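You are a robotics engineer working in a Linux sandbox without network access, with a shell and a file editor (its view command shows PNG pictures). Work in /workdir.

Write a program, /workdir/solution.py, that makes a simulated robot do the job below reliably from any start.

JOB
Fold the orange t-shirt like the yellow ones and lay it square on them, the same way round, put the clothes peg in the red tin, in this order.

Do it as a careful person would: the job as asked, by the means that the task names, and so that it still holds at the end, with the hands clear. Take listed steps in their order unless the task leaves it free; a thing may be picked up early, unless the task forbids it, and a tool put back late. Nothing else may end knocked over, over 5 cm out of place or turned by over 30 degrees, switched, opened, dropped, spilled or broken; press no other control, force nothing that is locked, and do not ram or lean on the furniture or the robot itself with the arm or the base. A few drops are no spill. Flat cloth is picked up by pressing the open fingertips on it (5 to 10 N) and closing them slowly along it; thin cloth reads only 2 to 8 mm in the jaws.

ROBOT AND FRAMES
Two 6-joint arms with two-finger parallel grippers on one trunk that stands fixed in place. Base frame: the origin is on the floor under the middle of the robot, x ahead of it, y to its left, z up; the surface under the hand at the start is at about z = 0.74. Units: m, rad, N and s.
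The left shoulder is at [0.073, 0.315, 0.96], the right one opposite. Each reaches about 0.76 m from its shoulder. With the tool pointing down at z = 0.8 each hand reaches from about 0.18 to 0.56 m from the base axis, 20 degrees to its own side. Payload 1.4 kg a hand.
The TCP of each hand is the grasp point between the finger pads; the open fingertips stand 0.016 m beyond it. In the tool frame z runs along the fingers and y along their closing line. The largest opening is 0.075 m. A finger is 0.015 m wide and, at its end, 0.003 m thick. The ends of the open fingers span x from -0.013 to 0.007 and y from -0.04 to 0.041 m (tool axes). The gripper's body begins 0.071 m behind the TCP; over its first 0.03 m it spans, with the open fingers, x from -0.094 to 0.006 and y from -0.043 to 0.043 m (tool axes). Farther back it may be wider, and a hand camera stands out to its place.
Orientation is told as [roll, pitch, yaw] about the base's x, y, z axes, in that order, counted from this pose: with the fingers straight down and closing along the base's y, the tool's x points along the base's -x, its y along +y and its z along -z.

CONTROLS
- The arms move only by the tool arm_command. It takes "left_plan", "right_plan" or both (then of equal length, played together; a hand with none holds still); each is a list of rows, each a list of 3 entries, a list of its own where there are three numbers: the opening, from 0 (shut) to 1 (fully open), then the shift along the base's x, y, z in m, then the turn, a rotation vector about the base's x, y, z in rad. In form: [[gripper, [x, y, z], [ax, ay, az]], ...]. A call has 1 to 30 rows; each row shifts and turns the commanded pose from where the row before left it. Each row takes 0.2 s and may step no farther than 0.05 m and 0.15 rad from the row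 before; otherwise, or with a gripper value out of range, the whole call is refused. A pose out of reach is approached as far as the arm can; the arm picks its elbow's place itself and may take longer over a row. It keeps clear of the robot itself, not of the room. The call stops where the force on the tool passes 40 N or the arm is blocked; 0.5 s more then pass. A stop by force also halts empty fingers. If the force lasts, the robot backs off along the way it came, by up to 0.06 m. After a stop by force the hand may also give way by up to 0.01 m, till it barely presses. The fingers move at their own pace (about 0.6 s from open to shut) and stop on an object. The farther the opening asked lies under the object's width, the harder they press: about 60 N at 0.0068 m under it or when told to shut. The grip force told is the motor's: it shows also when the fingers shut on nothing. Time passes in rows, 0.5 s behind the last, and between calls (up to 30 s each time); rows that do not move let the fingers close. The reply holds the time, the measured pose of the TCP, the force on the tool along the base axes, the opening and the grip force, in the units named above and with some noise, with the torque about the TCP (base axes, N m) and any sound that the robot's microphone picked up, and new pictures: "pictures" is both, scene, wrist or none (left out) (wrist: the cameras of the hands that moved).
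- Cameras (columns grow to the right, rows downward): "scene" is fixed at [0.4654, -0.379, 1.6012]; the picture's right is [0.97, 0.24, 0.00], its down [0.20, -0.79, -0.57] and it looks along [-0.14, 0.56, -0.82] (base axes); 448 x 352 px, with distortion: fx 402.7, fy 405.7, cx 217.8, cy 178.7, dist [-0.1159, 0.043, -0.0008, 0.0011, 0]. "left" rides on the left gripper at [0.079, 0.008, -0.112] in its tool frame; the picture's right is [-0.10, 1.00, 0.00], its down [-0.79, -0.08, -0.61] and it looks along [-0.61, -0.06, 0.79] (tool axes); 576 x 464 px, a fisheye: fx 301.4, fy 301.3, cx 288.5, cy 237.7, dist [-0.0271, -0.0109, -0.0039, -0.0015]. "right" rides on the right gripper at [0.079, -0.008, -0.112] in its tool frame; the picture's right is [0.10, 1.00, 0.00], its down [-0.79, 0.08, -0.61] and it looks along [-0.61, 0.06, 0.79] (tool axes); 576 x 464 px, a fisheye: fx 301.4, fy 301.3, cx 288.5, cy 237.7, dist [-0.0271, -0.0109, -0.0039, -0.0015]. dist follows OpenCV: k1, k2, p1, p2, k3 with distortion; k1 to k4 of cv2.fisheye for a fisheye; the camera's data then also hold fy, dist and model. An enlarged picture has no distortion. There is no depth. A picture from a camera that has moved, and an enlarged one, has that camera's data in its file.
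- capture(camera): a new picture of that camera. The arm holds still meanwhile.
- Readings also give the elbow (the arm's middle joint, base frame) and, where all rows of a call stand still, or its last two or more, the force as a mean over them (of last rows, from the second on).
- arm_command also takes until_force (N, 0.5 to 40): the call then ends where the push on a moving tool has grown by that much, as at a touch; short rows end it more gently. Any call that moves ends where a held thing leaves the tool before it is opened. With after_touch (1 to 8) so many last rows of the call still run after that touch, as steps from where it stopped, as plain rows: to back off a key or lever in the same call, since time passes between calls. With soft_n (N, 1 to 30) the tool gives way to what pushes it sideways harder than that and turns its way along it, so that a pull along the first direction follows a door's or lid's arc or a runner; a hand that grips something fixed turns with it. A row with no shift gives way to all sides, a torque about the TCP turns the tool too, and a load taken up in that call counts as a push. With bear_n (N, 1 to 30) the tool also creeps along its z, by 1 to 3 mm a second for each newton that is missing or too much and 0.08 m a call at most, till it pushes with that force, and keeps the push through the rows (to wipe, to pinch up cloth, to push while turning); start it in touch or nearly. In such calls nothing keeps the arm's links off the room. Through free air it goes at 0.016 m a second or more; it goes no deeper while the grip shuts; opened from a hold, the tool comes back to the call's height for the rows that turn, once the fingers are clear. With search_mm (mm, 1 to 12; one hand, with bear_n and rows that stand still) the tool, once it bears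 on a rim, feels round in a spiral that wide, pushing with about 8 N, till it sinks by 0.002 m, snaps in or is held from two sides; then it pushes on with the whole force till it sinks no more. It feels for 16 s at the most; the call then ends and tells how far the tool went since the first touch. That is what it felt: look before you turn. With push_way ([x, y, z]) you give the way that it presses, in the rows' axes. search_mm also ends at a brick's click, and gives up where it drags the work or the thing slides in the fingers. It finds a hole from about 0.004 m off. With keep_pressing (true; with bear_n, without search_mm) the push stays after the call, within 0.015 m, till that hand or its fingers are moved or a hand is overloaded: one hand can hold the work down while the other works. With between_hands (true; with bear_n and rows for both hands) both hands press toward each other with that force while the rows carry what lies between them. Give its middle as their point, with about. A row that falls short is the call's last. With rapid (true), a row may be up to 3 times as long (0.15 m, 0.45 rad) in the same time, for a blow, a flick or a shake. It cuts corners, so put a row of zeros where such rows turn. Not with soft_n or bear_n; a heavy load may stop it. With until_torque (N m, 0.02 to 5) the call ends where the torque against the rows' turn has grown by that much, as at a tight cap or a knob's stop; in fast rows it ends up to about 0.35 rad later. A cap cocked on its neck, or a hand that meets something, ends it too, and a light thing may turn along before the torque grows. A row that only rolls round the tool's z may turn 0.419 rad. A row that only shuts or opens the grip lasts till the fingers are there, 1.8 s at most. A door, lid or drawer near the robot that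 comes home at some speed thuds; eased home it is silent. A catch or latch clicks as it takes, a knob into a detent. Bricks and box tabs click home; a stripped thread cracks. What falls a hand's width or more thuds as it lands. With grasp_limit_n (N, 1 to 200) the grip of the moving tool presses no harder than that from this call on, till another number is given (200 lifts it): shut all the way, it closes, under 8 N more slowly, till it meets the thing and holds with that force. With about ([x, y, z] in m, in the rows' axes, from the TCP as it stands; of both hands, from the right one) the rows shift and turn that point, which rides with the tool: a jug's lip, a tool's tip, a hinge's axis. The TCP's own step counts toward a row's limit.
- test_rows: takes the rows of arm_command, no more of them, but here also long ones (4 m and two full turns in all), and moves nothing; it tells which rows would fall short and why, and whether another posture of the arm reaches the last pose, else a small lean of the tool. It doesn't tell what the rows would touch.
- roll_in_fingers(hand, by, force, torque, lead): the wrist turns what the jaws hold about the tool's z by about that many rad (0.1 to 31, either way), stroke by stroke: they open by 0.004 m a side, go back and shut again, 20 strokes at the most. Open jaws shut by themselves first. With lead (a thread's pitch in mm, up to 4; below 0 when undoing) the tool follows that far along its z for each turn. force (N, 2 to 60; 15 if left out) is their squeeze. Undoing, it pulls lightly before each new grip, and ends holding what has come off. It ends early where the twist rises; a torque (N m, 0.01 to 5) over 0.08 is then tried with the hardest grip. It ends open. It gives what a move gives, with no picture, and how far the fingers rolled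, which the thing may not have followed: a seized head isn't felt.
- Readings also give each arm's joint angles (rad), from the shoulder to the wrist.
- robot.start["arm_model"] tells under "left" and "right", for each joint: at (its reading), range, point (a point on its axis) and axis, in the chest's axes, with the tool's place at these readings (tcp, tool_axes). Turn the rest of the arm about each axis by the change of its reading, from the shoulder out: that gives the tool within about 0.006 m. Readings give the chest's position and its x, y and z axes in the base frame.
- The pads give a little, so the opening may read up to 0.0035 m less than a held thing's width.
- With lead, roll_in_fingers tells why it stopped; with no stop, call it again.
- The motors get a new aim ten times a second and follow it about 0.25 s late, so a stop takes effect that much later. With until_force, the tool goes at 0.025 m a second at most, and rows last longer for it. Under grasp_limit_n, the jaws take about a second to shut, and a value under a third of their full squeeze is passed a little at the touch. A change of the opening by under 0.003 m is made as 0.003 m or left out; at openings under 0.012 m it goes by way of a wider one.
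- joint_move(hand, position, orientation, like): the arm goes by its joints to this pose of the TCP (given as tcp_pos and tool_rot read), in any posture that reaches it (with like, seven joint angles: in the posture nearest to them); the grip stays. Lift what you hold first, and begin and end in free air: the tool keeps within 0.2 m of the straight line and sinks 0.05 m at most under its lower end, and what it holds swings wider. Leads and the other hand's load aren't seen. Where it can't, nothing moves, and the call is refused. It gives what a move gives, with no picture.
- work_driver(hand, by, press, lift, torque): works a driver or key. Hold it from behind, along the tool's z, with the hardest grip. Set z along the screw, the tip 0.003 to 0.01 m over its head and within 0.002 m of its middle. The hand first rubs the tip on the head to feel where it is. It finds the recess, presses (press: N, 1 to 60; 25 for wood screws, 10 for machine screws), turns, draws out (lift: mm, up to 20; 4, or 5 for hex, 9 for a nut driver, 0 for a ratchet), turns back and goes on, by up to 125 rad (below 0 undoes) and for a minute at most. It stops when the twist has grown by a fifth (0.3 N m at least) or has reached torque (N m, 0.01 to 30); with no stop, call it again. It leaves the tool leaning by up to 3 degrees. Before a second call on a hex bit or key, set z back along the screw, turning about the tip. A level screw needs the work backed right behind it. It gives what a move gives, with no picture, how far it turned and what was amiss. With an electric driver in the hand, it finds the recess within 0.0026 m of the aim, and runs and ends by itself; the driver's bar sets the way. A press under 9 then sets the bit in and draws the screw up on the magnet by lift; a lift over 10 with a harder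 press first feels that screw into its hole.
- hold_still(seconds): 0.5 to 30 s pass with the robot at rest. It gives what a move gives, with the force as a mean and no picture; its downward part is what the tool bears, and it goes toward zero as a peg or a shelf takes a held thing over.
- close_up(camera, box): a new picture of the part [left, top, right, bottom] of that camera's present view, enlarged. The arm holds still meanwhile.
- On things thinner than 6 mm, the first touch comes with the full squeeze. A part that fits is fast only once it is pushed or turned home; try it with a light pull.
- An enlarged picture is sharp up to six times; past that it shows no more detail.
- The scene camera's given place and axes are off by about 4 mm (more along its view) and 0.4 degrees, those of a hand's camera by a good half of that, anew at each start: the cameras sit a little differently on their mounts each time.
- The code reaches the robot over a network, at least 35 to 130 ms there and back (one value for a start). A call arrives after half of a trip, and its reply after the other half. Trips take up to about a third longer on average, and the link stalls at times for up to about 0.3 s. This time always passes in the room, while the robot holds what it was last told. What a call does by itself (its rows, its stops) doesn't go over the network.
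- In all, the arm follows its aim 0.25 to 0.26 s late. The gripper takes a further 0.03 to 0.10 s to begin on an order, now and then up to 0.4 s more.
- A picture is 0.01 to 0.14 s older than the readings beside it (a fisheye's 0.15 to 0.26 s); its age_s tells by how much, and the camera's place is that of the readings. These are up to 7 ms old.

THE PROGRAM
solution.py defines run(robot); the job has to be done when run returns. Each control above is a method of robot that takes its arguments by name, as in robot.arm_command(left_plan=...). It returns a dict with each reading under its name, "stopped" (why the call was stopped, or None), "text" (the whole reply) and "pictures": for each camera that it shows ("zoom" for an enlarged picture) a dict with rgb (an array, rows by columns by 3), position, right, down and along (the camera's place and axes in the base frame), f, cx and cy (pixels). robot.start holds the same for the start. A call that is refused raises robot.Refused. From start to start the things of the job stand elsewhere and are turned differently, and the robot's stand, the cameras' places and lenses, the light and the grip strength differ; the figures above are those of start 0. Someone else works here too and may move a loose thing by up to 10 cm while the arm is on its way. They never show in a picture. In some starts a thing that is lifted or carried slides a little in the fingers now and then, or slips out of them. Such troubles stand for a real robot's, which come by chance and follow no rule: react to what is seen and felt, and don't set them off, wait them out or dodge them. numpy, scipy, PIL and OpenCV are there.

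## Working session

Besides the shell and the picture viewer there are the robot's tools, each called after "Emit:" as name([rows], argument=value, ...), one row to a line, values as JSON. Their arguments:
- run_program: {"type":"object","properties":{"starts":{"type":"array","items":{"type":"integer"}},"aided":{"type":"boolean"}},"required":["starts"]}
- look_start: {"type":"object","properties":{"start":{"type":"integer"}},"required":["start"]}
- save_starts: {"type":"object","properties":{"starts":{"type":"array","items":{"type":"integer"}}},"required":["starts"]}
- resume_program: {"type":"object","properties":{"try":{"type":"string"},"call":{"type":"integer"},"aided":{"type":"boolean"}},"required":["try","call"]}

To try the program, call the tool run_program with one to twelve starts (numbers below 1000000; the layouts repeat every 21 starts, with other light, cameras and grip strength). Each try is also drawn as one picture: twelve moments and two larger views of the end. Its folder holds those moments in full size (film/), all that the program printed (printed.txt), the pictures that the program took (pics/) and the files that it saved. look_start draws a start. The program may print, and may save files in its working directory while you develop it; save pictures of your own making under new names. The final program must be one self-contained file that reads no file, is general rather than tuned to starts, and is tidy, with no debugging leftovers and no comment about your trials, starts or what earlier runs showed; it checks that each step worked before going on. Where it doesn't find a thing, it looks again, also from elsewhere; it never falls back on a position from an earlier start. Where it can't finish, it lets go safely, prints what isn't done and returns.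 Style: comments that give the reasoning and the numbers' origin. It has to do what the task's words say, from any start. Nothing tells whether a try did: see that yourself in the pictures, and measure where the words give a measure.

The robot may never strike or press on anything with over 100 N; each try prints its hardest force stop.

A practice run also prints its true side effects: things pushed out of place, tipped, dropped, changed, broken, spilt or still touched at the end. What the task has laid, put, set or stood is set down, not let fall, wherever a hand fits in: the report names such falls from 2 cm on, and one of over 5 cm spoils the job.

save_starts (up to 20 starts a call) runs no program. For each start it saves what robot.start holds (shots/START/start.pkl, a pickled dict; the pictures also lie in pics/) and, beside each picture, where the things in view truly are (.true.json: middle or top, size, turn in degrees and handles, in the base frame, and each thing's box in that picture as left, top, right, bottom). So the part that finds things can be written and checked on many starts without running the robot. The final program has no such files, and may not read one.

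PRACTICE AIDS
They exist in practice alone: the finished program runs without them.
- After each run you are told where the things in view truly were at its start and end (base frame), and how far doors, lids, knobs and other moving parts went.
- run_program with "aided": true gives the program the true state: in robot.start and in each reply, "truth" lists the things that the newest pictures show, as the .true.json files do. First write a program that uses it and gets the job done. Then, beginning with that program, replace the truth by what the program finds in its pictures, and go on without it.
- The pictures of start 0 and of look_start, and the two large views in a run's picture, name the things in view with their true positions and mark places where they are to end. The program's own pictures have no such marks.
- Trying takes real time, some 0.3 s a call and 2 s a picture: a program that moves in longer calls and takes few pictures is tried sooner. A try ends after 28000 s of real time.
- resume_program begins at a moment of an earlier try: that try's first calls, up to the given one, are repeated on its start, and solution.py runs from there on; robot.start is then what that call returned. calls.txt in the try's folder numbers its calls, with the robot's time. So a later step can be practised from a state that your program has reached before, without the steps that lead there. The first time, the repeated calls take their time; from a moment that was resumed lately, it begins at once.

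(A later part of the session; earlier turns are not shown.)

```bash
cd /workdir/dev; cat s6a.py s7.py e20.py
```

```text
def stand(h,P,yaw,spare=0.018,least=0.):
    az=bearing(P-BASE[h]); best=None
    for k in np.arange(0,1.01,0.1):
        y=yaw+k*((az-yaw+np.pi)%(2*np.pi)-np.pi)
        for p in np.arange(least,1.3,0.03):
            if max(strain(h,P+z*UP,tool(y,p),spare) for z in (0,0.04))<=0:
                c=p+0.7*abs(y-yaw)
                if best is None or c<best[0]: best=(c,tool(y,p))
                break
    return best[1] if best else tool(az,1.2)
def both(b,tag,ls,**k): return b.move(tag,left=[l[0] for l in ls],right=[l[1] for l in ls],**k)
PARK={'left':(np.array([0.2,0.55,1.0]),tool(1.0)),'right':(np.array([0.22,-0.52,0.93]),tool(-0.9))}
def park(b,hs=SIDES,d=0*UP):
    now={h:b.pose(h) for h in hs}; via={'left':(np.array([0.33,0.3,1.0]),tool(0)),'right':(np.array([0.36,-0.3,0.93]),tool(0))}
    b.move('park',speed=0.22,**{h:[(P+0.04*UP+d,R),(np.r_[(P+d)[:2],max(0.9,P[2]+0.05)],R),via[h],PARK[h]] for h,(P,R) in now.items()})
KP=np.array([80,80,80,10,10,10.])
def jac(h,q,at=0*TIP):
    p,R=fk(h,q); J=[]
    for i in range(6):
        p2,R2=fk(h,q+1e-5*np.eye(6)[i]); J.append(np.r_[p2+R2@at-p-R@at,rvec(R2@R.T)]/1e-5)
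    return np.array(J).T
def press(b,tg,n,grips=None):
    "tg: hand -> (tip,R) of the contact"
    rows={}; slip={}; tg={h:b.read(h,p) for h,p in tg.items()}
    for h,(P,R) in tg.items():
        q=ik(h,P-R@TIP,R); tau=jac(h,q,TIP).T@[0,0,-n,0,0,0]; s1=np.clip(b.slip[h]+(q-b.q(h))/0.006,-1,1)
        slip[h]=np.clip(s1+tau/KP/0.01,-1,1); aim=b.aim[h]; rows[h]=[]
        for k in (0,0,0.25,0.5,0.75,1):
            p,R2=order(h,q+k*tau/KP,s1+k*(slip[h]-s1)); f=0.5 if not rows[h] else 1
            d,t=f*(p-aim[0]),f*rvec(R2@aim[1].T); rows[h].append([b.grip[h],d.tolist(),t.tolist()]); aim=(aim[0]+d,rot(t)@aim[1])
    b.send(rows); b.slip.update(slip); b.say('press',tg,tg)

class Stuck(Exception): pass
VIEWS={'right':[(-0.05,0.045,0.2,-80,15),(-0.02,0,0.2,0,0),(0.09,0.115,0.16,20,35),(-0.04,-0.075,0.15,72,40),(-0.12,0.195,0.2,70,15)],
       'left':[(-0.05,0,0.2,60,10),(-0.17,0.095,0.15,0,-6),(0,0.125,0.2,-90,5),(0,0.195,0.15,-108,38),(-0.19,0.29,0.2,-85,25)]}
VIA={'left':(np.array([0.33,0.3,1.0]),tool(0)),'right':(np.array([0.33,-0.3,0.97]),tool(0))}
def survey(b):
    b.grip={h:0.2 for h in SIDES}; b.move('park',speed=0.22,**{h:[PARK[h]] for h in SIDES}); shots=[]
    pic=b.zoom([np.array([x,y,TABLE]) for x in (0.15,0.8) for y in (-0.5,0.2)]); F0=find_shirt(pic,b.G['scene'])[0]; T0=scene_pile(b)
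    for h,views in VIEWS.items():
        way=[VIA[h]]
        for dx,dy,z,yaw,pitch in views:
            P=F0.at(0.23,0,z)+[dx,dy,0]; az=bearing(P-BASE[h])
            b.move('view',speed=0.22,**{h:way+[(P,tool(np.clip(D(yaw),az-1.7,az+1.7),D(pitch)))]}); shots.append(b.shot(h)); way=[]
        if h=='right': b.move('park',speed=0.22,right=[VIA[h],PARK[h]])
    b.cal,F,m=calibrate(shots,F0); print('CAL',F0,F,np.round(m,1).tolist(),[np.degrees(c[:6]).round(1).tolist() for c in b.cal.values()]); keep('cal',shots)
    return F,T0
def vantage(h,P,yaw,far,off=0.23):
    d=P-BASE[h]; az=bearing(d); yaw=az if yaw is None else np.clip(yaw,az-1.8,az+1.8); tip=P+(far-0.13)*UP-max(0,flat(d)-0.42)*unit(az); pitch=0
    for _ in range(5):
        R=lean(h,tip,tool(yaw,pitch),0.018)[0]; c=(P-tip)@R-[0.082,0,-0.126]; pitch+=np.arctan2(-c[0],c[2])-off
    return tip,R
def see(b,h,P,yaw,far,via=[],off=0.23):
    b.move('see',speed=0.22,**{h:via+[vantage(h,P,yaw,far,off)]}); return b.look(h)
def see_pile(b,T):
    pic=see(b,'left',T.at(0,0,TOP),T.a-np.pi/2,0.34); keep('pile',pic)
    T,a,m=find_pile(pic,grey(pic),T); print('PILE',T,round(a,4),round(m,4)); return T
def pinch(b,op,least,thick=0.,n=4.5,tries=3,**tg):
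    todo=list(tg)
    for h in tg: b.grip[h]=op
    for k in range(tries):
        b.move('above',speed=0.15,**{h:[(tg[h][0]+(0.04+thick)*UP,tg[h][1])]*2+[(tg[h][0]+(0.02+thick)*UP,tg[h][1])] for h in todo})
        press(b,{h:(tg[h][0]+(0.004+thick/2)*UP,tg[h][1]) for h in todo},n+1.5*k)
        if not b.jaws({h:list(np.arange(op-0.05,0.15,-0.05))+[0,0,0] for h in todo},creep=-0.0001):
            b.jaws({h:[0,0,0] for h in todo})
        b.move('up',speed=0.1,**{h:(tg[h][0]+0.02*UP,tg[h][1]) for h in todo})
        todo=[h for h in todo if b.last[h+'_width']<least]
        if not todo or k==tries-1: break
        print('MISS',todo); b.jaws({h:[op] for h in todo})
    if min(b.last[h+'_width'] for h in tg)<0.001: raise Stuck('pinch')
def opA(b,F,V):
    B=BASE['right']; ph,ps=(0.03,V['v0']),(0.4,V['v0']); Ph,Ps=F.at(*ph),F.at(*ps); a=F.a; d=0; op=V['opa']
    while flat(Ps-d*F.u-B)>0.62 and (Ph-d*F.u)[0]>0.23: d+=0.005
    b.grip={h:op for h in SIDES}; out=np.interp(Ph[0],[0.19,0.28],[-0.45,-0.15])
    b.move('clear',speed=0.24,left=[(np.array([0.32,0.15,0.95]),tool(-0.5)),(F.at(0.06,0.09,0.12),tool(a,-0.2))],right=[(np.array([0.38,-0.4,0.93]),tool(-0.3,0.3)),(np.array([0.5,-0.32,0.9]),tool(0,0.5))])
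    pic=b.look('left'); keep('hem',pic); F1,ar,m=match(pic,grey(pic),SHIRT,F,np.array((0.03,0.05)),0.25,0.03,np.arange(-0.06,0.061,0.01),colour=pale_orange,pull=0.1); print('hem look',(F.of(F1.at(*ph))-ph).round(3),round(np.degrees(F1.a-F.a),1),round(ar,4),round(m,4)); Ph=F1.at(*ph)
    pinch(b,op,0.00245,left=(Ph,tool(a,out)))
    b.move('pull',speed=0.1,left=[(Ph-d*F.u+0.025*UP,tool(a-0.05,-0.3,-0.1)),(Ph-(d-0.012)*F.u+0.035*UP,tool(a-0.1,-0.3,-0.6))])
    F=Frame(F.o-d*F.u,a); Ps=F.at(*ps); Rr=stand('right',Ps,(bearing(Ps-B)+F.a)/2,least=0.3)
    b.move('hover',right=(Ps+0.14*UP-0.03*F.v,Rr)); pic=b.look('right'); keep('shoulder',pic)
    F2,ar,m=match(pic,grey(pic),SHIRT,F,np.array((0.39,0.06)),0.2,0.05,np.arange(-0.2,0.21,0.02),colour=pale_orange,pull=0.1); print('pulled',round(d,3),F,F2,(F.of(F2.at(*ps))-ps).round(3),round(ar,4),round(m,4))
    Ps=F2.at(*ps); Rr=stand('right',Ps,(bearing(Ps-B)+F.a)/2,least=0.3)
    pinch(b,op,0.00245,right=(Ps,Rr))
    P0=b.pose('left')[0]; d=b.pose('right')[0]-P0; a0=bearing(d); L=np.linalg.norm(d); print('L0',L.round(3)); M0=P0+d/2; M0[2]=TABLE; L=max(L,0.365)+V['taut']
    S=Frame([0.30,0.085],D(-18)); al=S.a
    def line(M,ang,dz=0.,out=0.,roll=0.):
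        e=unit(ang)*np.sqrt(L*L-dz*dz)/2+dz/2*UP
        return (M-e,tool(ang,out,roll)),(M+e,tool(ang+0.25,0.55))
    M1=S.at(L/2-0.02,0.02); hr=V['hr']
    both(b,'lift',[line(M0+0.08*UP+[0,0.01,0],a0-0.05,0,-0.3,-0.55)]+[line(M0+(M1-M0)*k+(0.1+0.25*k)*UP,a0+(al-a0)*k,0.05*k,-0.3*(1-k)+k*V['out'],-0.5*(1-k)) for k in (0.25,0.5,0.75,1)],speed=0.15)
    def at(v,z,dz=0.,roll=0.): return line(S.at(L/2,v,z),al,dz,V['out'],roll)
    both(b,'lay1',[at(-0.04,0.31,0.03),at(-0.125,0.235,0.01,-0.3),at(-0.2,hr+0.005,0,-0.45)],speed=0.1)
    both(b,'lay2',[at(-0.17,hr,0,-0.35),at(-0.08,0.09,0,-0.1),at(-0.02,0.03),at(0,0.018)],speed=0.1)
    b.jaws({h:[0.35] for h in SIDES}); park(b,d=0.015*S.v)
    return Frame(S.at(-0.03,-0.08),al)
def strip(pic,G,F,colour,tag):
    X,U,W=patch(F.at(0,0,0.006),F.a,(-0.06,0.52),(-0.2,0.2)); c,seen=sample(pic,X); m=biggest(colour(c,G)&seen)
    near=border(m,seen,U,W,(0.03,0.4),-1); far=border(m,seen,U,W,(0.03,0.4),1); hem=border(m.T,seen.T,W.T,U.T,(near(0)+0.02,far(0)-0.02),-1)
    print(tag,'right',near([0,0.42]).round(3),'left',far([0,0.42]).round(3),'width',(far-near)([0,0.42]).round(3),'hem',hem([-0.09,0.09]).round(3),'end',U[m].max().round(3))
    mid=(near+far)/2; S=Frame(F.at(hem(mid(0)),mid(0)),F.a+np.arctan(mid[1]))
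    return S,(far-near)(0.22)
def measure(b,F):
    strip(b.zoom([F.at(i,j) for i in(-0.04,0.5) for j in(-0.15,0.15)]),b.G['scene'],F,orange,'SCENE')
    pic=see(b,'right',F.at(0.21,0),F.a+np.pi/2,0.39,[VIA['right']]); keep('strip',pic)
    return strip(pic,grey(pic),F,pale_orange,'STRIP')
def hand_points(width):
    s=np.arange(0,0.09,0.012)
    fingers=[(x,sg*(width/2+0.004+0.4*t),-t) for t in s for x in (0.01,-0.01-0.65*t) for sg in (1,-1)]
    body=[(x,y,z) for x in (0.01,-0.04,-0.092) for y in (-0.05,0.05) for z in (-0.085,-0.115,-0.17)]
    lens=[(0.082+x,y,-0.126+z) for x in (-0.017,0.017) for y in (-0.025,0.025) for z in (-0.022,0.008)]
    return np.array(fingers+body+lens)
PLATE=(Frame((0,0),0),0.164,0.436,0.118)
def clash(P,R,pts,boxes):
    X=P[...,None,:]+pts@np.swapaxes(R,-1,-2); worst=-1
    for F,hu,hv,top in boxes:
        u,v=F.of(X); worst=np.maximum(worst,np.minimum(np.minimum(hu-abs(u),hv-abs(v)),TABLE+top-X[...,2]).max(-1))
    return worst
def hand(h,Q,u,v,z,tilt,roll=0.):
    sg=1 if h=='left' else -1; P=Q.at(u,sg*v,z)
    tw,ro,ti=[D(x).ravel() for x in np.meshgrid(np.arange(-10,71,2.),np.arange(-20,31,2.5),np.arange(0,1 if sg>0 else 31,2.))]
    R=rot((D(roll)+ro)[:,None]*Q.v)@rot((Q.a-sg*(np.pi/2-tw))[:,None]*UP)@rot((D(tilt)+ti)[:,None]*[0,-1,0])@DOWN
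    i=np.argmin(tw**2+0.4*ro**2+0.6*ti**2+1e3*strain(h,P,R,0.016)+100*np.maximum(0,0.02+clash(P,R,hand_points(0),[PLATE])))
    return P,R[i]
def pair(Q,u,v,z,tl,tr,roll=0.): return hand('left',Q,u,v,z,tl,roll),hand('right',Q,u,v,z,tr,roll)
TOP=0.042
def scene_pile(b,T=None):
    pic=b.zoom([np.array([x,y,0.76]) for x in (0.12,0.54) for y in (0.1,0.58)]) if T is None else b.near(T.at(0,0,TOP),0.2)
    T,a,m=find_pile(pic,b.G['scene'],T); print('scene pile',T,round(a,4),round(m,4)); return T
def opB(b,F,w,T,V):
    pv=max(0.054,w/2-0.036); need=max(0,0.174-V['x']+0.113*np.cos(T.a)+0.085*abs(np.sin(T.a))); short=min(0.35*need,0.007); print('need',round(need,3)); uf=V['uf']+short; op=V['op']; b.grip={h:0.3 for h in SIDES}; hv=pv+0.004
    l,r=pair(F,uf,0.1,0.13,38,40); b.move('go',speed=0.22,left=[(np.array([0.36,0.42,1.0]),tool(0.2)),(np.array([0.42,0.22,0.95]),tool(-1.,0.3)),l],right=[r,r,r])
    l,r=pair(F,uf,pv,0,38,40); pinch(b,op,0.005,thick=0.005,tries=1,left=l,right=r)
    both(b,'lift',[pair(F,uf,hv,0.1,44,45),pair(F,uf-0.02,hv,0.29,50,50)],speed=0.1)
    end=V['end']+short; zr,tl=V['zr']; T0=T; T=Frame(T.at(min(0.5*need,0.011),0),T.a-np.sign(T.a)*min(1.8*need,0.04,abs(T.a))); T1=Frame(T.at(0,-0.011),T.a); T2=Frame(T.at(0,-0.006),T.a-0.015); T=Frame(T.at(0,-0.001),T.a-0.035)
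    both(b,'carry',[pair(T1,0.14,hv,0.29,50,52),pair(T1,0.14,hv,TOP+0.225,50,52)],speed=0.15); b.near(T.at(0.1,0,0.16),0.17)
    print('hang',[(T.of(np.array(p)).round(3).tolist(),round(p[2]-TABLE,3)) for t in things(b.r,'orange') for p in t['own_corners']+[t['neck']]])
    both(b,'lay',[pair(T1,0.13,hv,TOP+0.2,50,52),pair(T1,0.08,hv,TOP+0.175,50,52),pair(T2,0,hv,TOP+0.11,45,52),pair(T,end+0.02,hv,TOP+0.065,28,52,5),pair(T,end,hv,TOP+zr,tl,52,5)],speed=0.08); b.near(T.at(0,0,0.05),0.17)
    b.jaws({h:[0.3,0.4] for h in SIDES})
    both(b,'off',[pair(T,end-0.005,hv+0.01,TOP+0.08,tl,52,5),pair(T,end+0.01,hv+0.03,TOP+0.16,tl,52,5)],speed=0.1)
    T=T0; v=vantage('left',T.at(0,0,TOP+0.015),T.a-np.pi/2,0.34); b.move('away',speed=0.22,right=[(np.array([0.34,-0.1,0.95]),tool(0.8)),PARK['right']],left=[v,v])
    pic=b.look('left'); keep('packet',pic); Q,sz=outline(pic,grey(pic),T,z=0.015+TOP); print('FINAL',T.of(Q.o).round(3),round(np.degrees(Q.a-T.a)),sz.round(3))
def grid(*axes): return [a.ravel() for a in np.meshgrid(*axes,indexing='ij')]
def across(yaw,roll,pitch): return rot(yaw[:,None]*UP)@rot(roll[:,None]*[1,0,0])@rot(pitch[:,None]*[0,-1,0])@DOWN
def rail(y): return Frame((0.4,max(0.44,y)+0.2),0),1,0.2,0.15
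def walls(B): return [(Frame(B.at(s*TIN[0]/2,0),B.a),0.003,TIN[1]/2,TIN[2]) for s in (1,-1)]+[(Frame(B.at(0,s*TIN[1]/2),B.a),TIN[0]/2,0.003,TIN[2]) for s in (1,-1)]
def peg_grasp(G,B,T):
    off,flip,roll,pitch=grid(D(np.arange(-18,19,6)),[0,np.pi],D(np.arange(-40,41,4)),D(np.arange(0,31,5)))
    R=across(G.a+flip+off,roll,pitch); P=G.at(0,0,0.003); boxes=[rail(P[1]+0.06),(T,0.125,0.105,0.08),(B,TIN[0]/2,TIN[1]/2,TIN[2])]
    cost=3*off**2+1.5*roll**2+0.5*(pitch-D(15))**2+0.2*(R[:,1,0]>0)+1e3*np.maximum(strain('left',P,R,0.018),strain('left',P+0.07*UP,R,0.018))+30*np.maximum(0,0.015+clash(P,R,hand_points(0.045),boxes))
    i=cost.argmin(); print('grasp',np.degrees([off[i],roll[i],pitch[i]]).round(),round(cost[i],2)); return P,R[i],pitch[i]
def peg_place(B,pitch,R0):
    off,roll,u,v,z=grid(D(np.arange(-36,37,12)),D(np.arange(-68,69,4)),[-0.012,0,0.012],np.arange(-0.02,0.021,0.01),[0,0.006]); flip=np.pi*(R0[:,0]@B.u>0)
    R=across(B.a+flip+off,roll,0*roll+pitch); P=B.at(u[:,None],v[:,None],(z+0.012+0.012*abs(np.sin(roll)))[:,None])
    ends=np.array([(x,y,0) for x in (-0.05,0.05) for y in (-0.012,0.012)])@tool(0,pitch)
    hit=clash(P,R,np.r_[hand_points(0.03),ends],walls(B)+[rail(B.o[1]+0.09)])
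    cost=25*z+0.3*off**2+0.2*roll**2+1e3*np.maximum(strain('left',P,R,0.016),strain('left',P+0.08*UP,R,0.016))+60*np.maximum(0,0.015+hit)
    i=cost.argmin(); print('place',np.degrees([off[i],roll[i]]).round(),u[i],round(v[i],2),z[i],'gap',round(-hit[i],3),round(cost[i],2)); return P[i],R[i]
def spot(pic,G,thing,centre,radius):
    f=find_box(pic,G,*thing,centre,radius); print('  spot',thing[1][0],f and (f[0],round(f[1],3))); return f[0] if f and f[1]<0.02 else None
def locate(b,thing,off=0.23):
    pic=b.zoom([np.array([x,y,0.75]) for x in (0.34,0.82) for y in (0.0,0.52)]); G=spot(pic,b.G['scene'],thing,np.array([0.56,0.25]),0.26)
    for P in ([G.o] if G else [])+[np.array([x,y,TABLE]) for y in (0.28,0.05) for x in (0.5,0.68)]:
        pic=see(b,'left',P,None,0.32,off=off); keep('loc%.2f'%thing[1][0],pic); G=spot(pic,grey(pic),thing,P,0.2)
        if G: return G
    raise Stuck('not found')
def opP(b,T):
    peg,tin=(wood,PEG),(red,TIN); b.grip['left']=0.6; B=locate(b,tin)
    for attempt in range(3):
        b.grip['left']=0.6; G=locate(b,peg); P,R,pitch=peg_grasp(G,B,T)
        b.move('topeg',left=[(P+0.13*UP,R),(P+0.06*UP,R)]); pic=b.look('left'); keep('peg',pic); G=spot(pic,grey(pic),peg,G.o,0.12)
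        if not G or flat(G.o-P)>0.02: b.move('back',left=(P+0.16*UP,R)); continue
        P=G.at(0,0,0.003); b.move('over',speed=0.1,left=[(P+0.04*UP,R),(P+0.02*UP,R)]); press(b,{'left':(P,R)},1.)
        b.move('ease',speed=0.05,left=(np.r_[P[:2],b.pose('left')[0][2]+0.003],R))
        b.jaws({'left':[0,0,0]},grasp_limit_n=25); b.move('up',speed=0.1,left=(P+0.1*UP,R))
        if b.last['left_width']<0.008: continue
        B=locate(b,tin,0.1)
        if b.last['left_width']<0.008: continue
        P,R=peg_place(B,pitch,R); b.move('totin',speed=0.15,left=[(P+0.12*UP,R),(P+0.05*UP,R)],tol=0.004); b.move('in',speed=0.05,left=(P,R))
        got=b.pose('left')[0]
        if got[2]>P[2]+0.006: P=np.r_[P[:2],got[2]+0.002]; b.move('ease',speed=0.05,left=(P,R))
        b.near(B.o,0.1); b.jaws({'left':[0.42]}); b.move('out',speed=0.08,left=[(P-0.02*R[:,2]+0.012*UP,R),(P-0.03*R[:,2]+0.12*UP,R)])
        az=bearing(B.o-BASE['left']); b.move('check',left=(np.r_[(B.o-0.1*unit(az))[:2],0.92],tool(az+np.sign(-R[1,0])*1.5,-0.1))); pic=b.look('left'); keep('done',pic); print('done',spot(pic,grey(pic),tin,B.o,0.2)); b.near(B.o,0.1); break
    b.move('park',speed=0.22,left=[VIA['left']])
import pickle
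KEPT={}
def keep(tag,x): KEPT[tag]=x; pickle.dump(KEPT,open('kept.pkl','wb'))
def neck(b,F,tag): print('neck',tag,[(F.of(np.array(p))*1000).round().astype(int).tolist() for t in things(b.r,'orange') for p in [t['neck']]+t['own_corners'][:2]])
def report(robot,TT):
    for t in things(robot,'orange'):
        keep('final',t); c=np.array([TT.of(np.array(p)) for p in t['corners']]); print('TRUE box',(c*1000).round().astype(int).tolist(),'own',[(TT.of(np.array(p))*1000).round().astype(int).tolist() for p in t['own_corners']+[t['neck']]])
def run(robot):
    b=Bot(robot); lay=layout(robot); k=lay; b.G={c:grey(p) for c,p in robot.start['pictures'].items()}; keep('truth',robot.start['truth'])
    V=dict(v0=0.087,out=-0.25,opa=0.55,taut=0.008,hr=0.155,op=0.9,uf=0.219,end=-0.076,zr=(0.04,15)); print(V)
    t=max([t for t in robot.start['truth'] if t['name'].startswith('folded')],key=lambda t:t['centre'][2]); TT=Frame(t['centre'],D(t['yaw']+90))
    o,u,v,a=frame([t for t in robot.start['truth'] if t['name'].startswith('orange')][0]); print('true pile',TT,'shirt',Frame(o,a))
    try:
        F,T0=survey(b); T=see_pile(b,T0); V['x']=(T.o[0]+T0.o[0]-0.007)/2
        F=opA(b,F,V); F,w=measure(b,F)
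        print('corners',[F.of(np.array(p)).round(3).tolist() for t in things(robot,'orange') for p in t['own_corners']+[t['neck']]])
        opB(b,F,w,T,V); report(robot,TT)
        opP(b,T)
    except Stuck as e: print('STUCK',e)
```

```bash
cd /workdir/dev; cat v1.py v3.py v7.py v5.py; cat pk.py hg.py log.sh kp.py
```

```text
from scipy import ndimage as ndi
def sample(pic,X,img=None):
    uv=project(pic,X).astype(np.float32); img=pic['rgb'] if img is None else img; H,W=img.shape[:2]
    seen=(uv[...,0]>=0)&(uv[...,0]<=W-1)&(uv[...,1]>=0)&(uv[...,1]<=H-1)
    return cv2.remap(img,uv[...,0],uv[...,1],cv2.INTER_LINEAR),seen
def patch(o,a,us,vs,res=0.002):
    U,V=np.meshgrid(np.arange(*us,res),np.arange(*vs,res),indexing='ij')
    return o+U[...,None]*unit(a)+V[...,None]*unit(a+np.pi/2),U,V
def grey(pic):
    c,seen=sample(pic,patch(np.array([0,0,TABLE]),0,(0.22,0.78),(-0.45,0.43),0.01)[0]); c=c[seen].astype(float)
    c=c[(c.max(1)-c.min(1)<0.33*c.max(1))&(c.max(1)>50)]
    return np.median(c,0)
def hsv(c,g):
    h=cv2.cvtColor((c/g).astype(np.float32),cv2.COLOR_RGB2HSV); return (h[...,0]+60)%360-60,h[...,1],h[...,2]
def orange(c,g):
    h,s,v=hsv(c,g); return (h>14)&(h<35.5)&(s>0.42)&(v>0.6)
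def biggest(m):
    l,n=ndi.label(ndi.binary_opening(m))
    return ndi.binary_fill_holes(l==1+np.argmax(np.bincount(l.ravel())[1:])) if n else m&False
HALF=[(0,0),(0,0.167),(0.266,0.167),(0.248,0.203),(0.343,0.260),(0.412,0.147),(0.453,0.054),(0.439,0)]
SHIRT=np.array(HALF+[(u,-v) for u,v in HALF[-2:0:-1]])
class Frame:
    def __init__(s,o,a): s.o=np.array([o[0],o[1],TABLE]); s.a=a; s.u=unit(a); s.v=unit(a+np.pi/2)
    def at(s,u,v,z=0.): return s.o+u*s.u+v*s.v+z*UP
    def of(s,P): return np.array([(P-s.o)@s.u,(P-s.o)@s.v])
    def __repr__(s): return f'F({s.o[0]:.3f},{s.o[1]:.3f},{np.degrees(s.a):.1f})'
def evidence(pic,X,G,colour=orange):
    c,seen=sample(pic,X); h,s,v=hsv(c,G)
    m=colour(c,G); return seen*(m.astype(np.float32)-(~m&(v>0.5)&((s<0.3)|(colour!=orange))))
def match(pic,G,shape,F,centre,radius,shift,turns=(0.,),res=0.002,z=0.003,pull=0.,colour=orange):
    n,m=int(radius/res),int(shift/res); big=np.zeros((2*(n+m)+1,)*2,np.float32)
    cv2.fillPoly(big,[(((shape-centre)/res+n+m)[:,::-1]*16).round().astype(np.int32)],1,shift=4)
    C=F.at(*centre,z); k=np.arange(-m,m+1)*res; best=None; span=(-n*res,(n+0.5)*res)
    for t in turns:
        X,U,V=patch(C,F.a+t,span,span,res); E=(evidence(pic,X,G,colour)*(np.hypot(U,V)<radius)).astype(np.float32)
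        S=cv2.matchTemplate(big,E,cv2.TM_CCORR)*res**2-pull*(k[:,None]**2+k**2+(radius*t)**2)
        i,j=np.unravel_index(S.argmax(),S.shape)
        if best is None or S[i,j]>best[0]:
            inside=big[i:i+2*n+1,j:j+2*n+1]>0
            best=(S[i,j],Frame(Frame(C,F.a+t).at(-k[i]-centre[0],-k[j]-centre[1]),F.a+t),(E[inside]>0).sum()*res**2,((E[inside]<0).sum()+(E[~inside]>0).sum())*res**2)
    return best[1:]
def find_shirt(pic,G):
    F=match(pic,G,SHIRT,Frame([0.25,-0.14],0),(0.22,0),0.45,0.2,np.arange(-0.7,0.71,0.05),0.006)[0]
    return match(pic,G,SHIRT,F,(0.22,0),0.33,0.02,np.arange(-0.05,0.051,0.01))
def cloth(pic,G,F,us,vs,z):
    X,U,V=patch(F.at(0,0,z),F.a,us,vs); c,seen=sample(pic,X); return biggest(pale_orange(c,G)&seen),seen,U,V
def border(m,seen,A,B,span,sign):
    "line B=c0+c1*A along the mask's low (sign -1) or high side; A runs along axis 0"
    pts=[]
    for i in np.flatnonzero((A[:,0]>span[0])&(A[:,0]<span[1])&m.any(1)):
        j=np.flatnonzero(m[i])[0 if sign<0 else -1]
        if 1<j<m.shape[1]-2 and seen[i,j+2*sign]: pts.append((A[i,0],B[i,j]+sign*0.001))
    if len(pts)<10: return None
    a,b=np.array(pts).T; w=np.ones(len(a))
    for _ in range(6): c=np.polyfit(a,b,1,w=w); e=b-np.polyval(c,a); w=1/np.sqrt(1+(e/0.003)**2)
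    return np.poly1d(c)
def outline(pic,G,F,r=0.2,z=0.012):
    m,seen,U,V=cloth(pic,G,F,(-r,r),(-r,r),z); P=np.stack([U[m],V[m]],1); ts=np.arange(-0.5,0.5,0.01)
    def ext(t): q=P@np.array([[np.cos(t),-np.sin(t)],[np.sin(t),np.cos(t)]]); return np.percentile(q,[1,99],axis=0)
    t=ts[np.argmin([np.prod(np.diff(ext(t),axis=0)) for t in ts])]; e=ext(t); size=(e[1]-e[0])/0.98
    F=Frame(Frame(F.o,F.a+t).at(*e.mean(0)),F.a+t); print('outline',F,size.round(3).tolist(),'fill',round(m.sum()*4e-6/np.prod(size),3))
    return F,size
from scipy.optimize import least_squares
def yellow(c,g):
    h,s,v=hsv(c,g); m=(h>37)&(h<75)&(s>0.16)&(v>0.9); top=np.percentile(v[biggest(m)],70) if biggest(m).sum()>50 else 9
    return ndi.binary_opening(m&(v>0.8*top),iterations=2)
def pale_orange(c,g):
    h,s,v=hsv(c,g); return (h>14)&(h<38)&(s>0.27)&(v>0.6)
def mirror(half): return np.array(half+[(u,-v) for u,v in half[-2:0:-1]])
PILE=mirror([(-0.108,0),(-0.108,0.075),(-0.096,0.087),(0.085,0.087),(0.097,0.075),(0.108,0.054),(0.098,0.03),(0.098,0)])
def rays(p):
    r,k=np.indices(p['rgb'].shape[:2]); x,y=(k-p['cx'])/p['f'],(r-p['cy'])/p.get('fy',p['f']); td=np.maximum(np.hypot(x,y),1e-9); t=td
    for _ in range(6): t=td/(1+sum(k*t**(2*i+2) for i,k in enumerate(p['dist'])))
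    return np.stack([x*np.sin(t)/td,y*np.sin(t)/td,np.cos(t)],-1)@np.array([p['right'],p['down'],p['along']])
def rim(pic,G,colour,tip,R,width):
    d=rays(pic); c=(pic['position']-tip)@R; e=d@R; q=c+e*((0.011-c[0])/np.minimum(e[...,0],-1e-3))[...,None]
    rgb=cv2.GaussianBlur(pic['rgb'],(0,0),0.8)
    hidden=(q[...,2]<0.008)&(abs(q[...,1])<width/2+0.012-0.4*q[...,2])|(q[...,2]<-0.05)|(rgb.max(2)<12)
    m=ndi.binary_fill_holes(biggest(colour(rgb,G)&~hidden)|hidden&(q[...,2]<0.008))
    return d,m&~ndi.binary_erosion(m,border_value=1)&~ndi.binary_dilation(hidden,iterations=6)&(d[...,2]<-0.25)
def edge_distance(P,poly):
    a=poly; e=np.roll(poly,-1,0)-a; d=P[:,None]-a; t=np.clip((d*e).sum(2)/(e*e).sum(1),0,1)
    return np.linalg.norm(d-t[...,None]*e,axis=2).min(1)
SPREAD=np.r_[D([0.45,0.7,0.8,1.3,1.3,2.3]),[0.002]*3,[0.004]*3]
def calibrate(shots,F):
    views=[]
    for pic in shots:
        p,R=fk(pic['hand'],pic['q']); d,m=rim(pic,grey(pic),pale_orange,p+R@TIP,R,pic['width']); d=d[m&(d[...,2]<-0.4)][::6]
        if len(d)>15: views.append((pic,d@np.array([pic['right'],pic['down'],pic['along']]).T))
    def unpack(x): return {'left':x[:12]*SPREAD,'right':x[12:24]*SPREAD},Frame(F.at(*x[24:26]*0.01),F.a+x[26]*0.02)
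    def misses(x):
        cal,S=unpack(x); out=[]
        for pic,d in views:
            pic=placed(pic,cal[pic['hand']]); o=pic['position']; e=d@np.array([pic['right'],pic['down'],pic['along']]); steep=np.maximum(-e[:,2],0.1); t=(o[2]-TABLE-0.003)/steep
            out.append(edge_distance(S.of(o+t[:,None]*e).T,SHIRT)*steep/np.hypot(0.001,0.0025*t))
        return out
    def cost(x,k): return np.concatenate([x]+[k*np.sqrt(np.log1p((m/k)**2)*15/len(m)) for m in misses(x)])
    x=np.zeros(27)
    for k in (20,6,2): x=least_squares(cost,x,args=(k,),max_nfev=25).x
    return (*unpack(x),[np.median(m) for m in misses(x)])
def contour(m,U,V):
    c=max(cv2.findContours(m.astype(np.uint8),cv2.RETR_EXTERNAL,cv2.CHAIN_APPROX_NONE)[0],key=len); j,i=cv2.approxPolyDP(c,0.8,True)[:,0].T
    return np.c_[U[i,j],V[i,j]]
def find_pile(pic,G,T=None):
    if T is None: T=match(pic,G,PILE,Frame([0.32,0.3],0),(0,0),0.3,0.16,np.arange(-0.6,0.61,0.1),0.006,z=0.04,colour=yellow)[0]
    return match(pic,G,PILE,T,(0,0),0.17,0.02,np.arange(-0.1,0.101,0.01),z=0.04,colour=yellow)
def wood(c,g):
    h,s,v=hsv(c,g); return (h>22)&(h<44)&(s>0.15)&(s<0.45)&(v>1.05)
def red(c,g):
    h,s,v=hsv(c,g); return (h>-18)&(h<14)&(s>0.35)
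def find_box(pic,G,colour,size,centre,radius):
    "the footprint of an upright convex thing is what its outlines, cast on the table and on its top, have in common"
    ms=[]
    for z in (0,size[2]):
        X,U,V=patch(np.r_[centre[:2],TABLE+z],0,(-radius,radius),(-radius,radius),0.001); c,seen=sample(pic,X)
        m=ndi.binary_closing(ndi.binary_opening(colour(c,G)&seen),iterations=3); ms.append(ndi.binary_fill_holes(m))
    best=None
    for c in cv2.findContours((ms[0]&ms[1]).astype(np.uint8),cv2.RETR_EXTERNAL,cv2.CHAIN_APPROX_SIMPLE)[0]:
        q=cv2.boxPoints(cv2.minAreaRect(c))[:,::-1]*0.001-radius+centre[:2]; a,b=sorted((q[1]-q[0],q[2]-q[1]),key=flat)
        off=np.hypot(flat(b)-size[0],flat(a)-size[1])
        if best is None or off<best[1]: best=(Frame(q.mean(0),bearing(b)),off,round(flat(b),3),round(flat(a),3))
    return best
PEG=(0.084,0.017,0.015); TIN=(0.14,0.10,0.04)
"pk.py RUN starts [W]: strip, and the final packet in the measured pile's frame"
import sys,pickle,re
from base import save
from c6 import *
for f in ('v1','v3'): exec(open(f+'.py').read())
W=int(sys.argv[3]) if len(sys.argv)>3 else 280; ims=[]
for s in sys.argv[2].split(','):
    d=f'/workdir/runs/{int(sys.argv[1]):03d}_start{s}'; K=pickle.load(open(d+'/kept.pkl','rb')); L=open(d+'/log.txt').read(); res=0.3/W
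    im=np.zeros((W,W,3),np.uint8); st=np.zeros((W//2,W,3),np.uint8)
    if 'packet' in K:
        x,y,a=map(float,re.findall(r'PILE F\(([-\d.]+),([-\d.]+),([-\d.]+)',L)[-1]); T=Frame((x,y),D(a)); T=Frame(T.at(float(sys.argv[4]) if len(sys.argv)>4 else 0,0),T.a)
        im=sample(K['packet'],patch(T.at(0,0,0.055),T.a,(-0.15,0.15),(-0.15,0.15),res)[0])[0][::-1,::-1][:W,:W].copy()
        cv2.rectangle(im,(int((0.15-0.0945)/res),int((0.15-0.1145)/res)),(int((0.15+0.0945)/res),int((0.15+0.1145)/res)),(0,255,255),1)
    if 'strip' in K: st=sample(K['strip'],patch(np.array([0.475,-0.055,0.746]),D(72),(-0.135,0.135),(-0.27,0.27),0.54/W)[0])[0][::-1,::-1][:W//2-1,:W]
    cv2.putText(im,s,(4,16),0,0.6,(255,0,0),2); ims.append(np.vstack([cv2.resize(st,(W,W//2)),im]))
c=min(len(ims),1700//W)
while len(ims)%c: ims.append(0*ims[0])
save('o.png',np.vstack([np.hstack(ims[i:i+c]) for i in range(0,len(ims),c)]))
import sys,re,numpy as np
from c6 import *
for f in ('v1','v3'): exec(open(f+'.py').read())
for s in sys.argv[2].split(','):
    L=open(f'/workdir/runs/{int(sys.argv[1]):03d}_start{s}/log.txt').read().replace('np.float64','')
    fr=lambda k:[Frame((float(x),float(y)),D(float(a))) for x,y,a in re.findall(k+r' F\(([-\d.]+),([-\d.]+),([-\d.]+)',L)][-1]
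    try: T,TT=fr('PILE'),fr('true pile'); h=eval(re.findall(r'hang (.*)',L)[0]); own=eval(re.findall(r'own (.*)',L)[0])
    except IndexError: print(s,'-'); continue
    o=[]
    for hh in 'lr':
        p,r=re.findall(r'carry %s (\[.*?\]) r=(\[.*?\])'%hh,L)[0]; R=Rot.from_euler('xyz',eval(r),degrees=True).as_matrix()@DOWN; z=R[:,2]; y=R[:,1]
        o+=[round(np.degrees(np.arctan2(abs(z@T.v),-z[2]))),round(np.degrees(np.arcsin(z@T.u))),round(np.degrees(np.arcsin(y[2]))),round(np.degrees(np.arcsin(y@T.v)))]
    print(s,'T-TT',(TT.of(T.o)*1e3).round().astype(int),round(np.degrees(T.a-TT.a),1),'hang hem v',[round(x[0][1]*1e3) for x in h[:2]],'z',[round(x[1]*1e3) for x in h[:2]],'neck',round(h[4][0][1]*1e3),round(h[4][1]*1e3),o,'end hem',own[:2],'neck',own[4],re.findall(r'FINAL (.*)',L)[0].replace('  ',' '))
#!/bin/bash
d=/workdir/runs/$(printf %03d $1)_start$2; cat $d/log.txt $d/printed.txt 2>/dev/null | sed -e 's/, /,/g' -e 's/  */ /g' -e 's/as far as the arm can: //' | cut -c1-${3:-230}
"kp.py RUN starts tag x y a z du dv [W]: ortho of a kept picture"
import sys,pickle
from base import save
from c6 import *
for f in ('v1','v3'): exec(open(f+'.py').read())
x,y,a,z,du,dv=map(float,sys.argv[4:10]); W=int(sys.argv[10]) if len(sys.argv)>10 else 280; res=2*dv/W; ims=[]
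for s in sys.argv[2].split(','):
    p=pickle.load(open(f'/workdir/runs/{int(sys.argv[1]):03d}_start{s}/kept.pkl','rb'))[sys.argv[3]]
    im=sample(p,patch(np.array([x,y,TABLE+z]),D(a),(-du,du),(-dv,dv),res)[0])[0][::-1,::-1][:int(2*du/res)-1,:W].copy(); cv2.putText(im,s,(4,16),0,0.6,(255,0,0),2); ims.append(im)
c=min(len(ims),1700//W)
while len(ims)%c: ims.append(0*ims[0])
save('o.png',np.vstack([np.hstack(ims[i:i+c]) for i in range(0,len(ims),c)]))
```

```bash
cd /workdir/dev; python3 pk.py 26 212,226,230,224,210,214,218,219,221,228 330; python3 hg.py 26 212,226,230,224,210,214,218,219,221,228
```

```text
212 T-TT [-13   5] 3.6 hang hem v [7, -30] z [63, 64] neck -30 88 [53, 27, 16, 22, 71, 11, -9, 8] end hem [[105, 36], [103, -52]] neck [106, -1] [0.005 0.002] -1 [0.213 0.201]
226 T-TT [7 6] -0.3 hang hem v [13, 1] z [77, 79] neck -10 84 [55, 36, 13, 34, 85, 19, -18, 17] end hem [[88, 48], [80, 2]] neck [106, 13] [0.001 0.01 ] -1 [0.218 0.183]
230 T-TT [ 1 -3] -2.3 hang hem v [55, -9] z [60, 58] neck 26 80 [52, 27, 11, 26, 90, 18, -22, 16] end hem [[112, 55], [98, -50]] neck [107, 13] [0.004 0.  ] -2 [0.217 0.205]
224 T-TT [ 6 -7] -0.1 hang hem v [40, -13] z [68, 67] neck 26 75 [50, 16, 9, 13, 67, 12, -14, 7] end hem [[110, 44], [95, -41]] neck [116, 12] [0.007 0.003] 1 [0.224 0.207]
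210 T-TT [-1  0] 2.0 hang hem v [31, -18] z [65, 69] neck 2 84 [53, 21, 9, 19, 83, 22, -23, 18] end hem [[95, 49], [90, -21]] neck [102, 0] [-0.003 -0.001] 0 [0.222 0.186]
214 T-TT [-2  6] 2.0 hang hem v [22, -36] z [79, 73] neck -17 74 [54, 21, 17, 13, 66, 12, -11, 8] end hem [[79, 41], [58, -50]] neck [109, 2] [0.002 0.001] 1 [0.22 0.19]
218 T-TT [ 3 -1] 0.9 hang hem v [22, 3] z [74, 77] neck 13 81 [51, 21, 15, 14, 67, 4, -9, 1] end hem [[68, 17], [69, -22]] neck [102, 7] [-0.008 -0.001] 0 [0.22 0.202]
219 T-TT [-5 12] 1.0 hang hem v [16, -25] z [68, 76] neck 16 76 [53, 21, 15, 15, 66, 14, -14, 9] end hem [[92, 41], [59, -46]] neck [101, 17] [-0.006 0.006] 0 [0.22 0.2 ]
221 T-TT [5 3] 0.1 hang hem v [11, -22] z [82, 76] neck 1 71 [53, 24, 13, 20, 59, 7, -2, 7] end hem [[73, 29], [74, -26]] neck [108, 15] [-0.003 0.003] 3 [0.227 0.202]
228 T-TT [ 7 -3] 0.9 hang hem v [43, -3] z [68, 73] neck 28 73 [53, 20, 13, 16, 68, 11, -14, 6] end hem [[68, 35], [78, -14]] neck [100, 18] [-0.001 0.006] 0 [0.214 0.188]
```

View /workdir/dev/o.png

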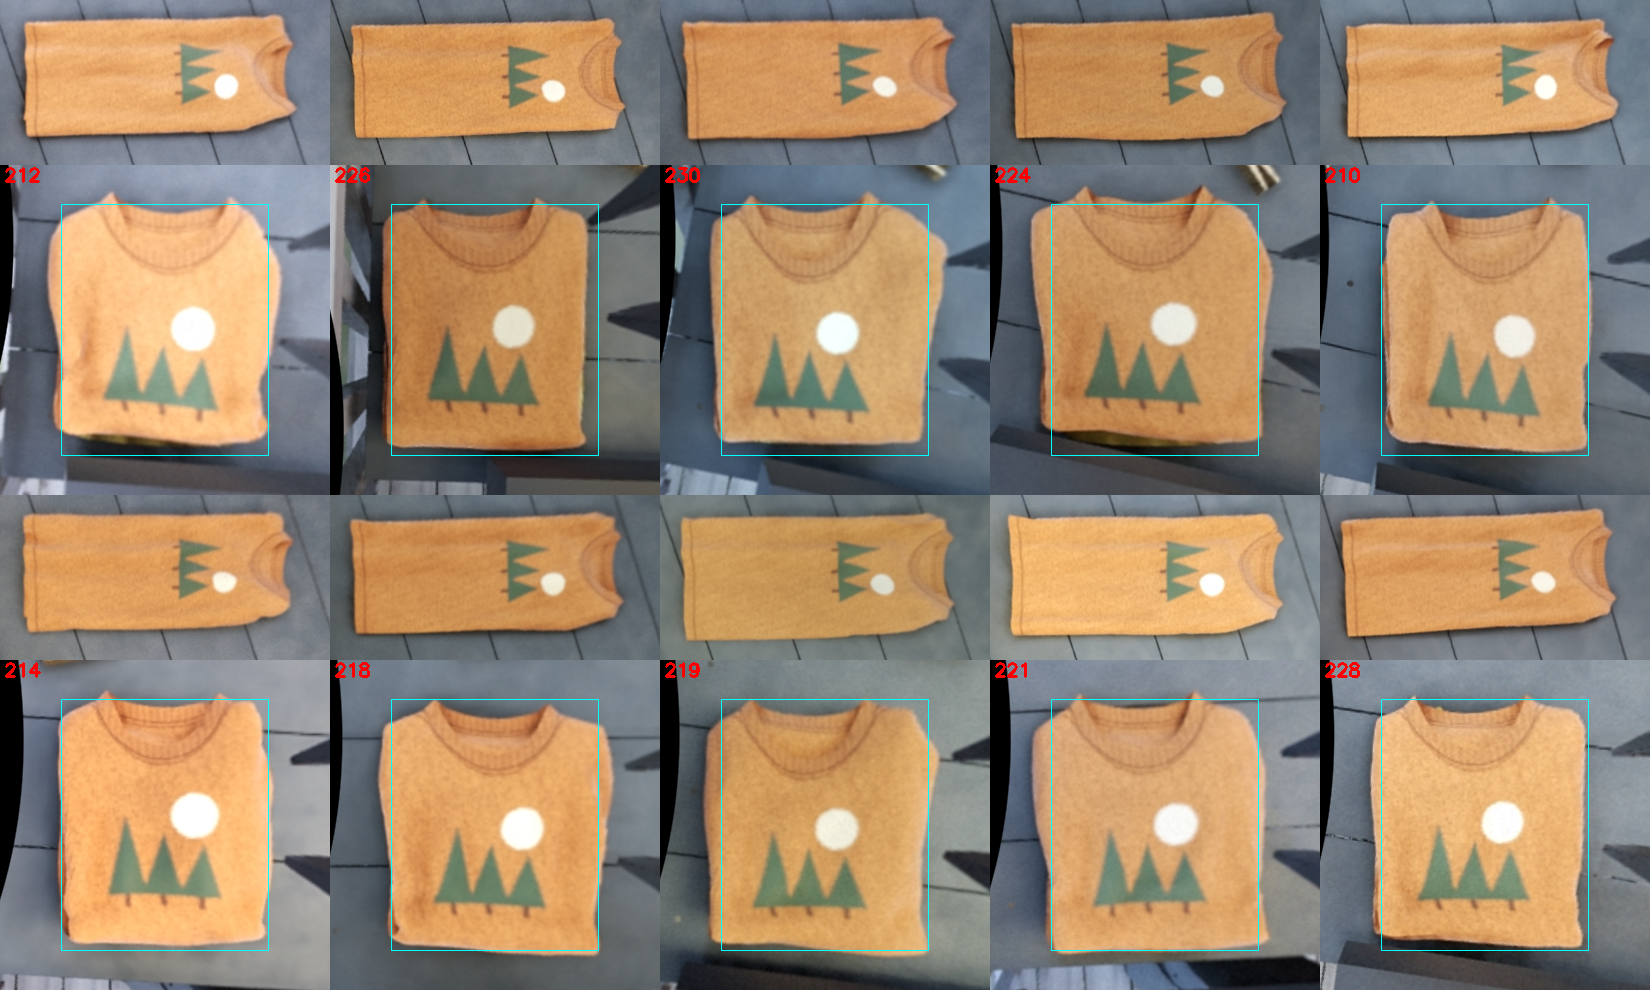

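```bash
cd /workdir/dev; for s in 212 226 230 224 210 214 218 219 221 228; do echo "== $s"; grep -hE "hem look|pulled|need|^STRIP|^SCENE|TRUE box|MISS|L0|^corners" ../runs/026_start$s/log.txt | sed -e 's/, /,/g' -e 's/  */ /g' -e 's/np.float64//g' | cut -c1-200; done
```

```text
== 212
hem look [-0. -0.004] 0.0 0.0653 0.0061
pulled 0 F(0.205,-0.158,16.7) F(0.188,-0.148,15.6) [-0.011 0.006] 0.0315 0.0005
L0 0.346
SCENE right [-0.092 -0.085] left [0.093 0.096] width [0.184 0.181] hem [0.008 0.005] end 0.462
STRIP right [-0.089 -0.078] left [0.101 0.109] width [0.19 0.187] hem [0.01 0.011] end 0.454
corners [[0.018,0.031],[0.014,-0.029],[0.346,0.009],[0.357,-0.05],[0.437,-0.011]]
need 0.02
TRUE box [[97,98],[-90,93],[-89,-85],[95,-86]] own [[105,36],[103,-52],[36,9],[62,-18],[106,-1]]
== 226
hem look [-0. -0.002] 0.0 0.0661 0.0018
pulled 0.015 F(0.219,-0.143,12.9) F(0.201,-0.131,11.8) [-0.013 0.008] 0.0287 0.0004
L0 0.347
SCENE right [-0.091 -0.079] left [0.089 0.097] width [0.18 0.176] hem [-0.01 -0.015] end 0.414
STRIP right [-0.094 -0.079] left [0.095 0.103] width [0.188 0.183] hem [0.008 0.004] end 0.454
corners [[-0.001,0.031],[0.0,-0.017],[0.344,0.064],[0.344,-0.062],[0.427,0.003]]
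need 0.01
TRUE box [[101,101],[-95,103],[-100,-77],[99,-82]] own [[88,48],[80,2],[43,33],[31,-46],[106,13]]
== 230
hem look [ 0.002 -0.004] -0.6 0.0672 0.003
pulled 0 F(0.198,-0.110,9.6) F(0.187,-0.096,7.3) [-0.005 -0. ] 0.0309 0.0005
L0 0.349
SCENE right [-0.095 -0.068] left [0.093 0.116] width [0.187 0.185] hem [0.022 0.01 ] end 0.46
STRIP right [-0.097 -0.083] left [0.1 0.105] width [0.197 0.189] hem [0.014 0.007] end 0.456
corners [[0.006,0.041],[0.016,-0.024],[0.344,0.067],[0.347,-0.042],[0.436,0.027]]
need 0.013
TRUE box [[98,100],[-92,95],[-99,-78],[91,-83]] own [[112,55],[98,-50],[54,0],[28,-46],[107,13]]
== 224
hem look [ 0.002 -0.002] 0.0 0.0669 0.0023
pulled 0 F(0.204,-0.178,8.2) F(0.186,-0.163,5.9) [-0.013 0.002] 0.0339 0.0005
L0 0.341
SCENE right [-0.085 -0.075] left [0.098 0.124] width [0.182 0.199] hem [0.009 0. ] end 0.456
STRIP right [-0.093 -0.092] left [0.095 0.111] width [0.187 0.202] hem [0.011 0.005] end 0.456
corners [[0.001,0.037],[0.009,-0.018],[0.344,0.055],[0.35,-0.038],[0.428,0.03]]
need 0.017
TRUE box [[103,112],[-85,99],[-97,-93],[104,-74]] own [[110,44],[95,-41],[47,1],[55,-28],[116,12]]
== 210
hem look [ 0. -0.004] -0.6 0.0675 0.0036
pulled 0.015 F(0.204,-0.105,5.1) F(0.190,-0.092,3.9) [-0.011 0.006] 0.0317 0.0005
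L0 0.347
SCENE right [-0.092 -0.066] left [0.096 0.106] width [0.188 0.172] hem [-0.009 -0.012] end 0.454
STRIP right [-0.092 -0.078] left [0.095 0.102] width [0.187 0.18 ] hem [0.014 0.012] end 0.458
corners [[0.01,0.033],[0.008,-0.02],[0.329,0.04],[0.343,-0.056],[0.429,0.014]]
need 0.008
TRUE box [[98,88],[-98,77],[-100,-93],[102,-79]] own [[95,49],[90,-21],[29,18],[22,-62],[102,0]]
== 214
hem look [ 0. -0.002] 0.0 0.0669 0.0091
pulled 0.05 F(0.215,-0.147,10.9) F(0.200,-0.131,12.0) [-0.013 0.026] 0.0331 0.0005
L0 0.345
SCENE right [-0.092 -0.095] left [0.099 0.084] width [0.19 0.179] hem [-0.012 -0.024] end 0.44
STRIP right [-0.09 -0.08] left [0.104 0.105] width [0.194 0.185] hem [0.007 0.007] end 0.45
corners [[0.009,0.027],[0.007,-0.036],[0.344,0.046],[0.353,-0.063],[0.43,-0.015]]
need 0
TRUE box [[95,98],[-95,91],[-94,-88],[112,-70]] own [[79,41],[58,-50],[48,-5],[46,-41],[109,2]]
== 218
hem look [ 0.002 -0.002] -0.6 0.0649 0.0033
pulled 0 F(0.219,-0.155,2.3) F(0.208,-0.146,1.1) [-0.009 0.002] 0.0335 0.0005
L0 0.341
SCENE right [-0.087 -0.077] left [0.092 0.109] width [0.179 0.186] hem [ 0.005 -0.003] end 0.452
STRIP right [-0.094 -0.083] left [0.091 0.107] width [0.185 0.19 ] hem [0.008 0.004] end 0.45
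corners [[0.008,0.029],[0.008,-0.012],[0.355,0.057],[0.353,-0.047],[0.431,0.014]]
need 0
TRUE box [[-98,96],[-109,-87],[93,-95],[92,105]] own [[68,17],[69,-22],[65,0],[47,-19],[102,7]]
== 219
hem look [ 0. -0.002] 0.0 0.066 0.0084
pulled 0 F(0.196,-0.181,3.4) F(0.176,-0.168,2.2) [-0.017 0.006] 0.0274 0.0005
L0 0.337
SCENE right [-0.11 -0.098] left [0.088 0.089] width [0.198 0.188] hem [ 0. -0.002] end 0.454
STRIP right [-0.107 -0.09 ] left [0.099 0.103] width [0.206 0.194] hem [0.009 0.003] end 0.45
corners [[0.006,0.037],[0.006,-0.039],[0.353,0.036],[0.35,-0.059],[0.432,-0.001]]
need 0.001
TRUE box [[88,111],[-98,108],[-115,-86],[99,-70]] own [[92,41],[59,-46],[49,-1],[39,-21],[101,17]]
== 221
hem look [ 0.002 -0.002] 0.0 0.0679 0.0043
pulled 0.015 F(0.278,-0.258,23.7) F(0.255,-0.240,21.4) [-0.011 0.01 ] 0.0288 0.0004
L0 0.345
SCENE right [-0.097 -0.093] left [0.09 0.091] width [0.187 0.184] hem [0.007 0. ] end 0.454
STRIP right [-0.098 -0.092] left [0.098 0.103] width [0.196 0.195] hem [0.003 0.001] end 0.45
corners [[0.003,0.029],[0.003,-0.036],[0.353,0.038],[0.347,-0.059],[0.431,0.004]]
need 0
TRUE box [[89,112],[-106,95],[-95,-94],[97,-83]] own [[73,29],[74,-26],[51,1],[54,-19],[108,15]]
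== 228
hem look [ 0. -0.002] 0.0 0.0655 0.0075
pulled 0 F(0.183,-0.074,-5.1) F(0.169,-0.063,-6.3) [-0.013 0.002] 0.0348 0.0005
L0 0.342
SCENE right [-0.1 -0.063] left [0.09 0.113] width [0.19 0.177] hem [0.013 0.001] end 0.456
STRIP right [-0.098 -0.072] left [0.096 0.11 ] width [0.194 0.182] hem [0.013 0.003] end 0.454
corners [[0.004,0.041],[0.003,-0.019],[0.338,0.071],[0.343,-0.051],[0.426,0.018]]
need 0.001
TRUE box [[91,105],[-102,98],[-107,-85],[96,-80]] own [[68,35],[78,-14],[42,34],[35,-35],[100,18]]
```

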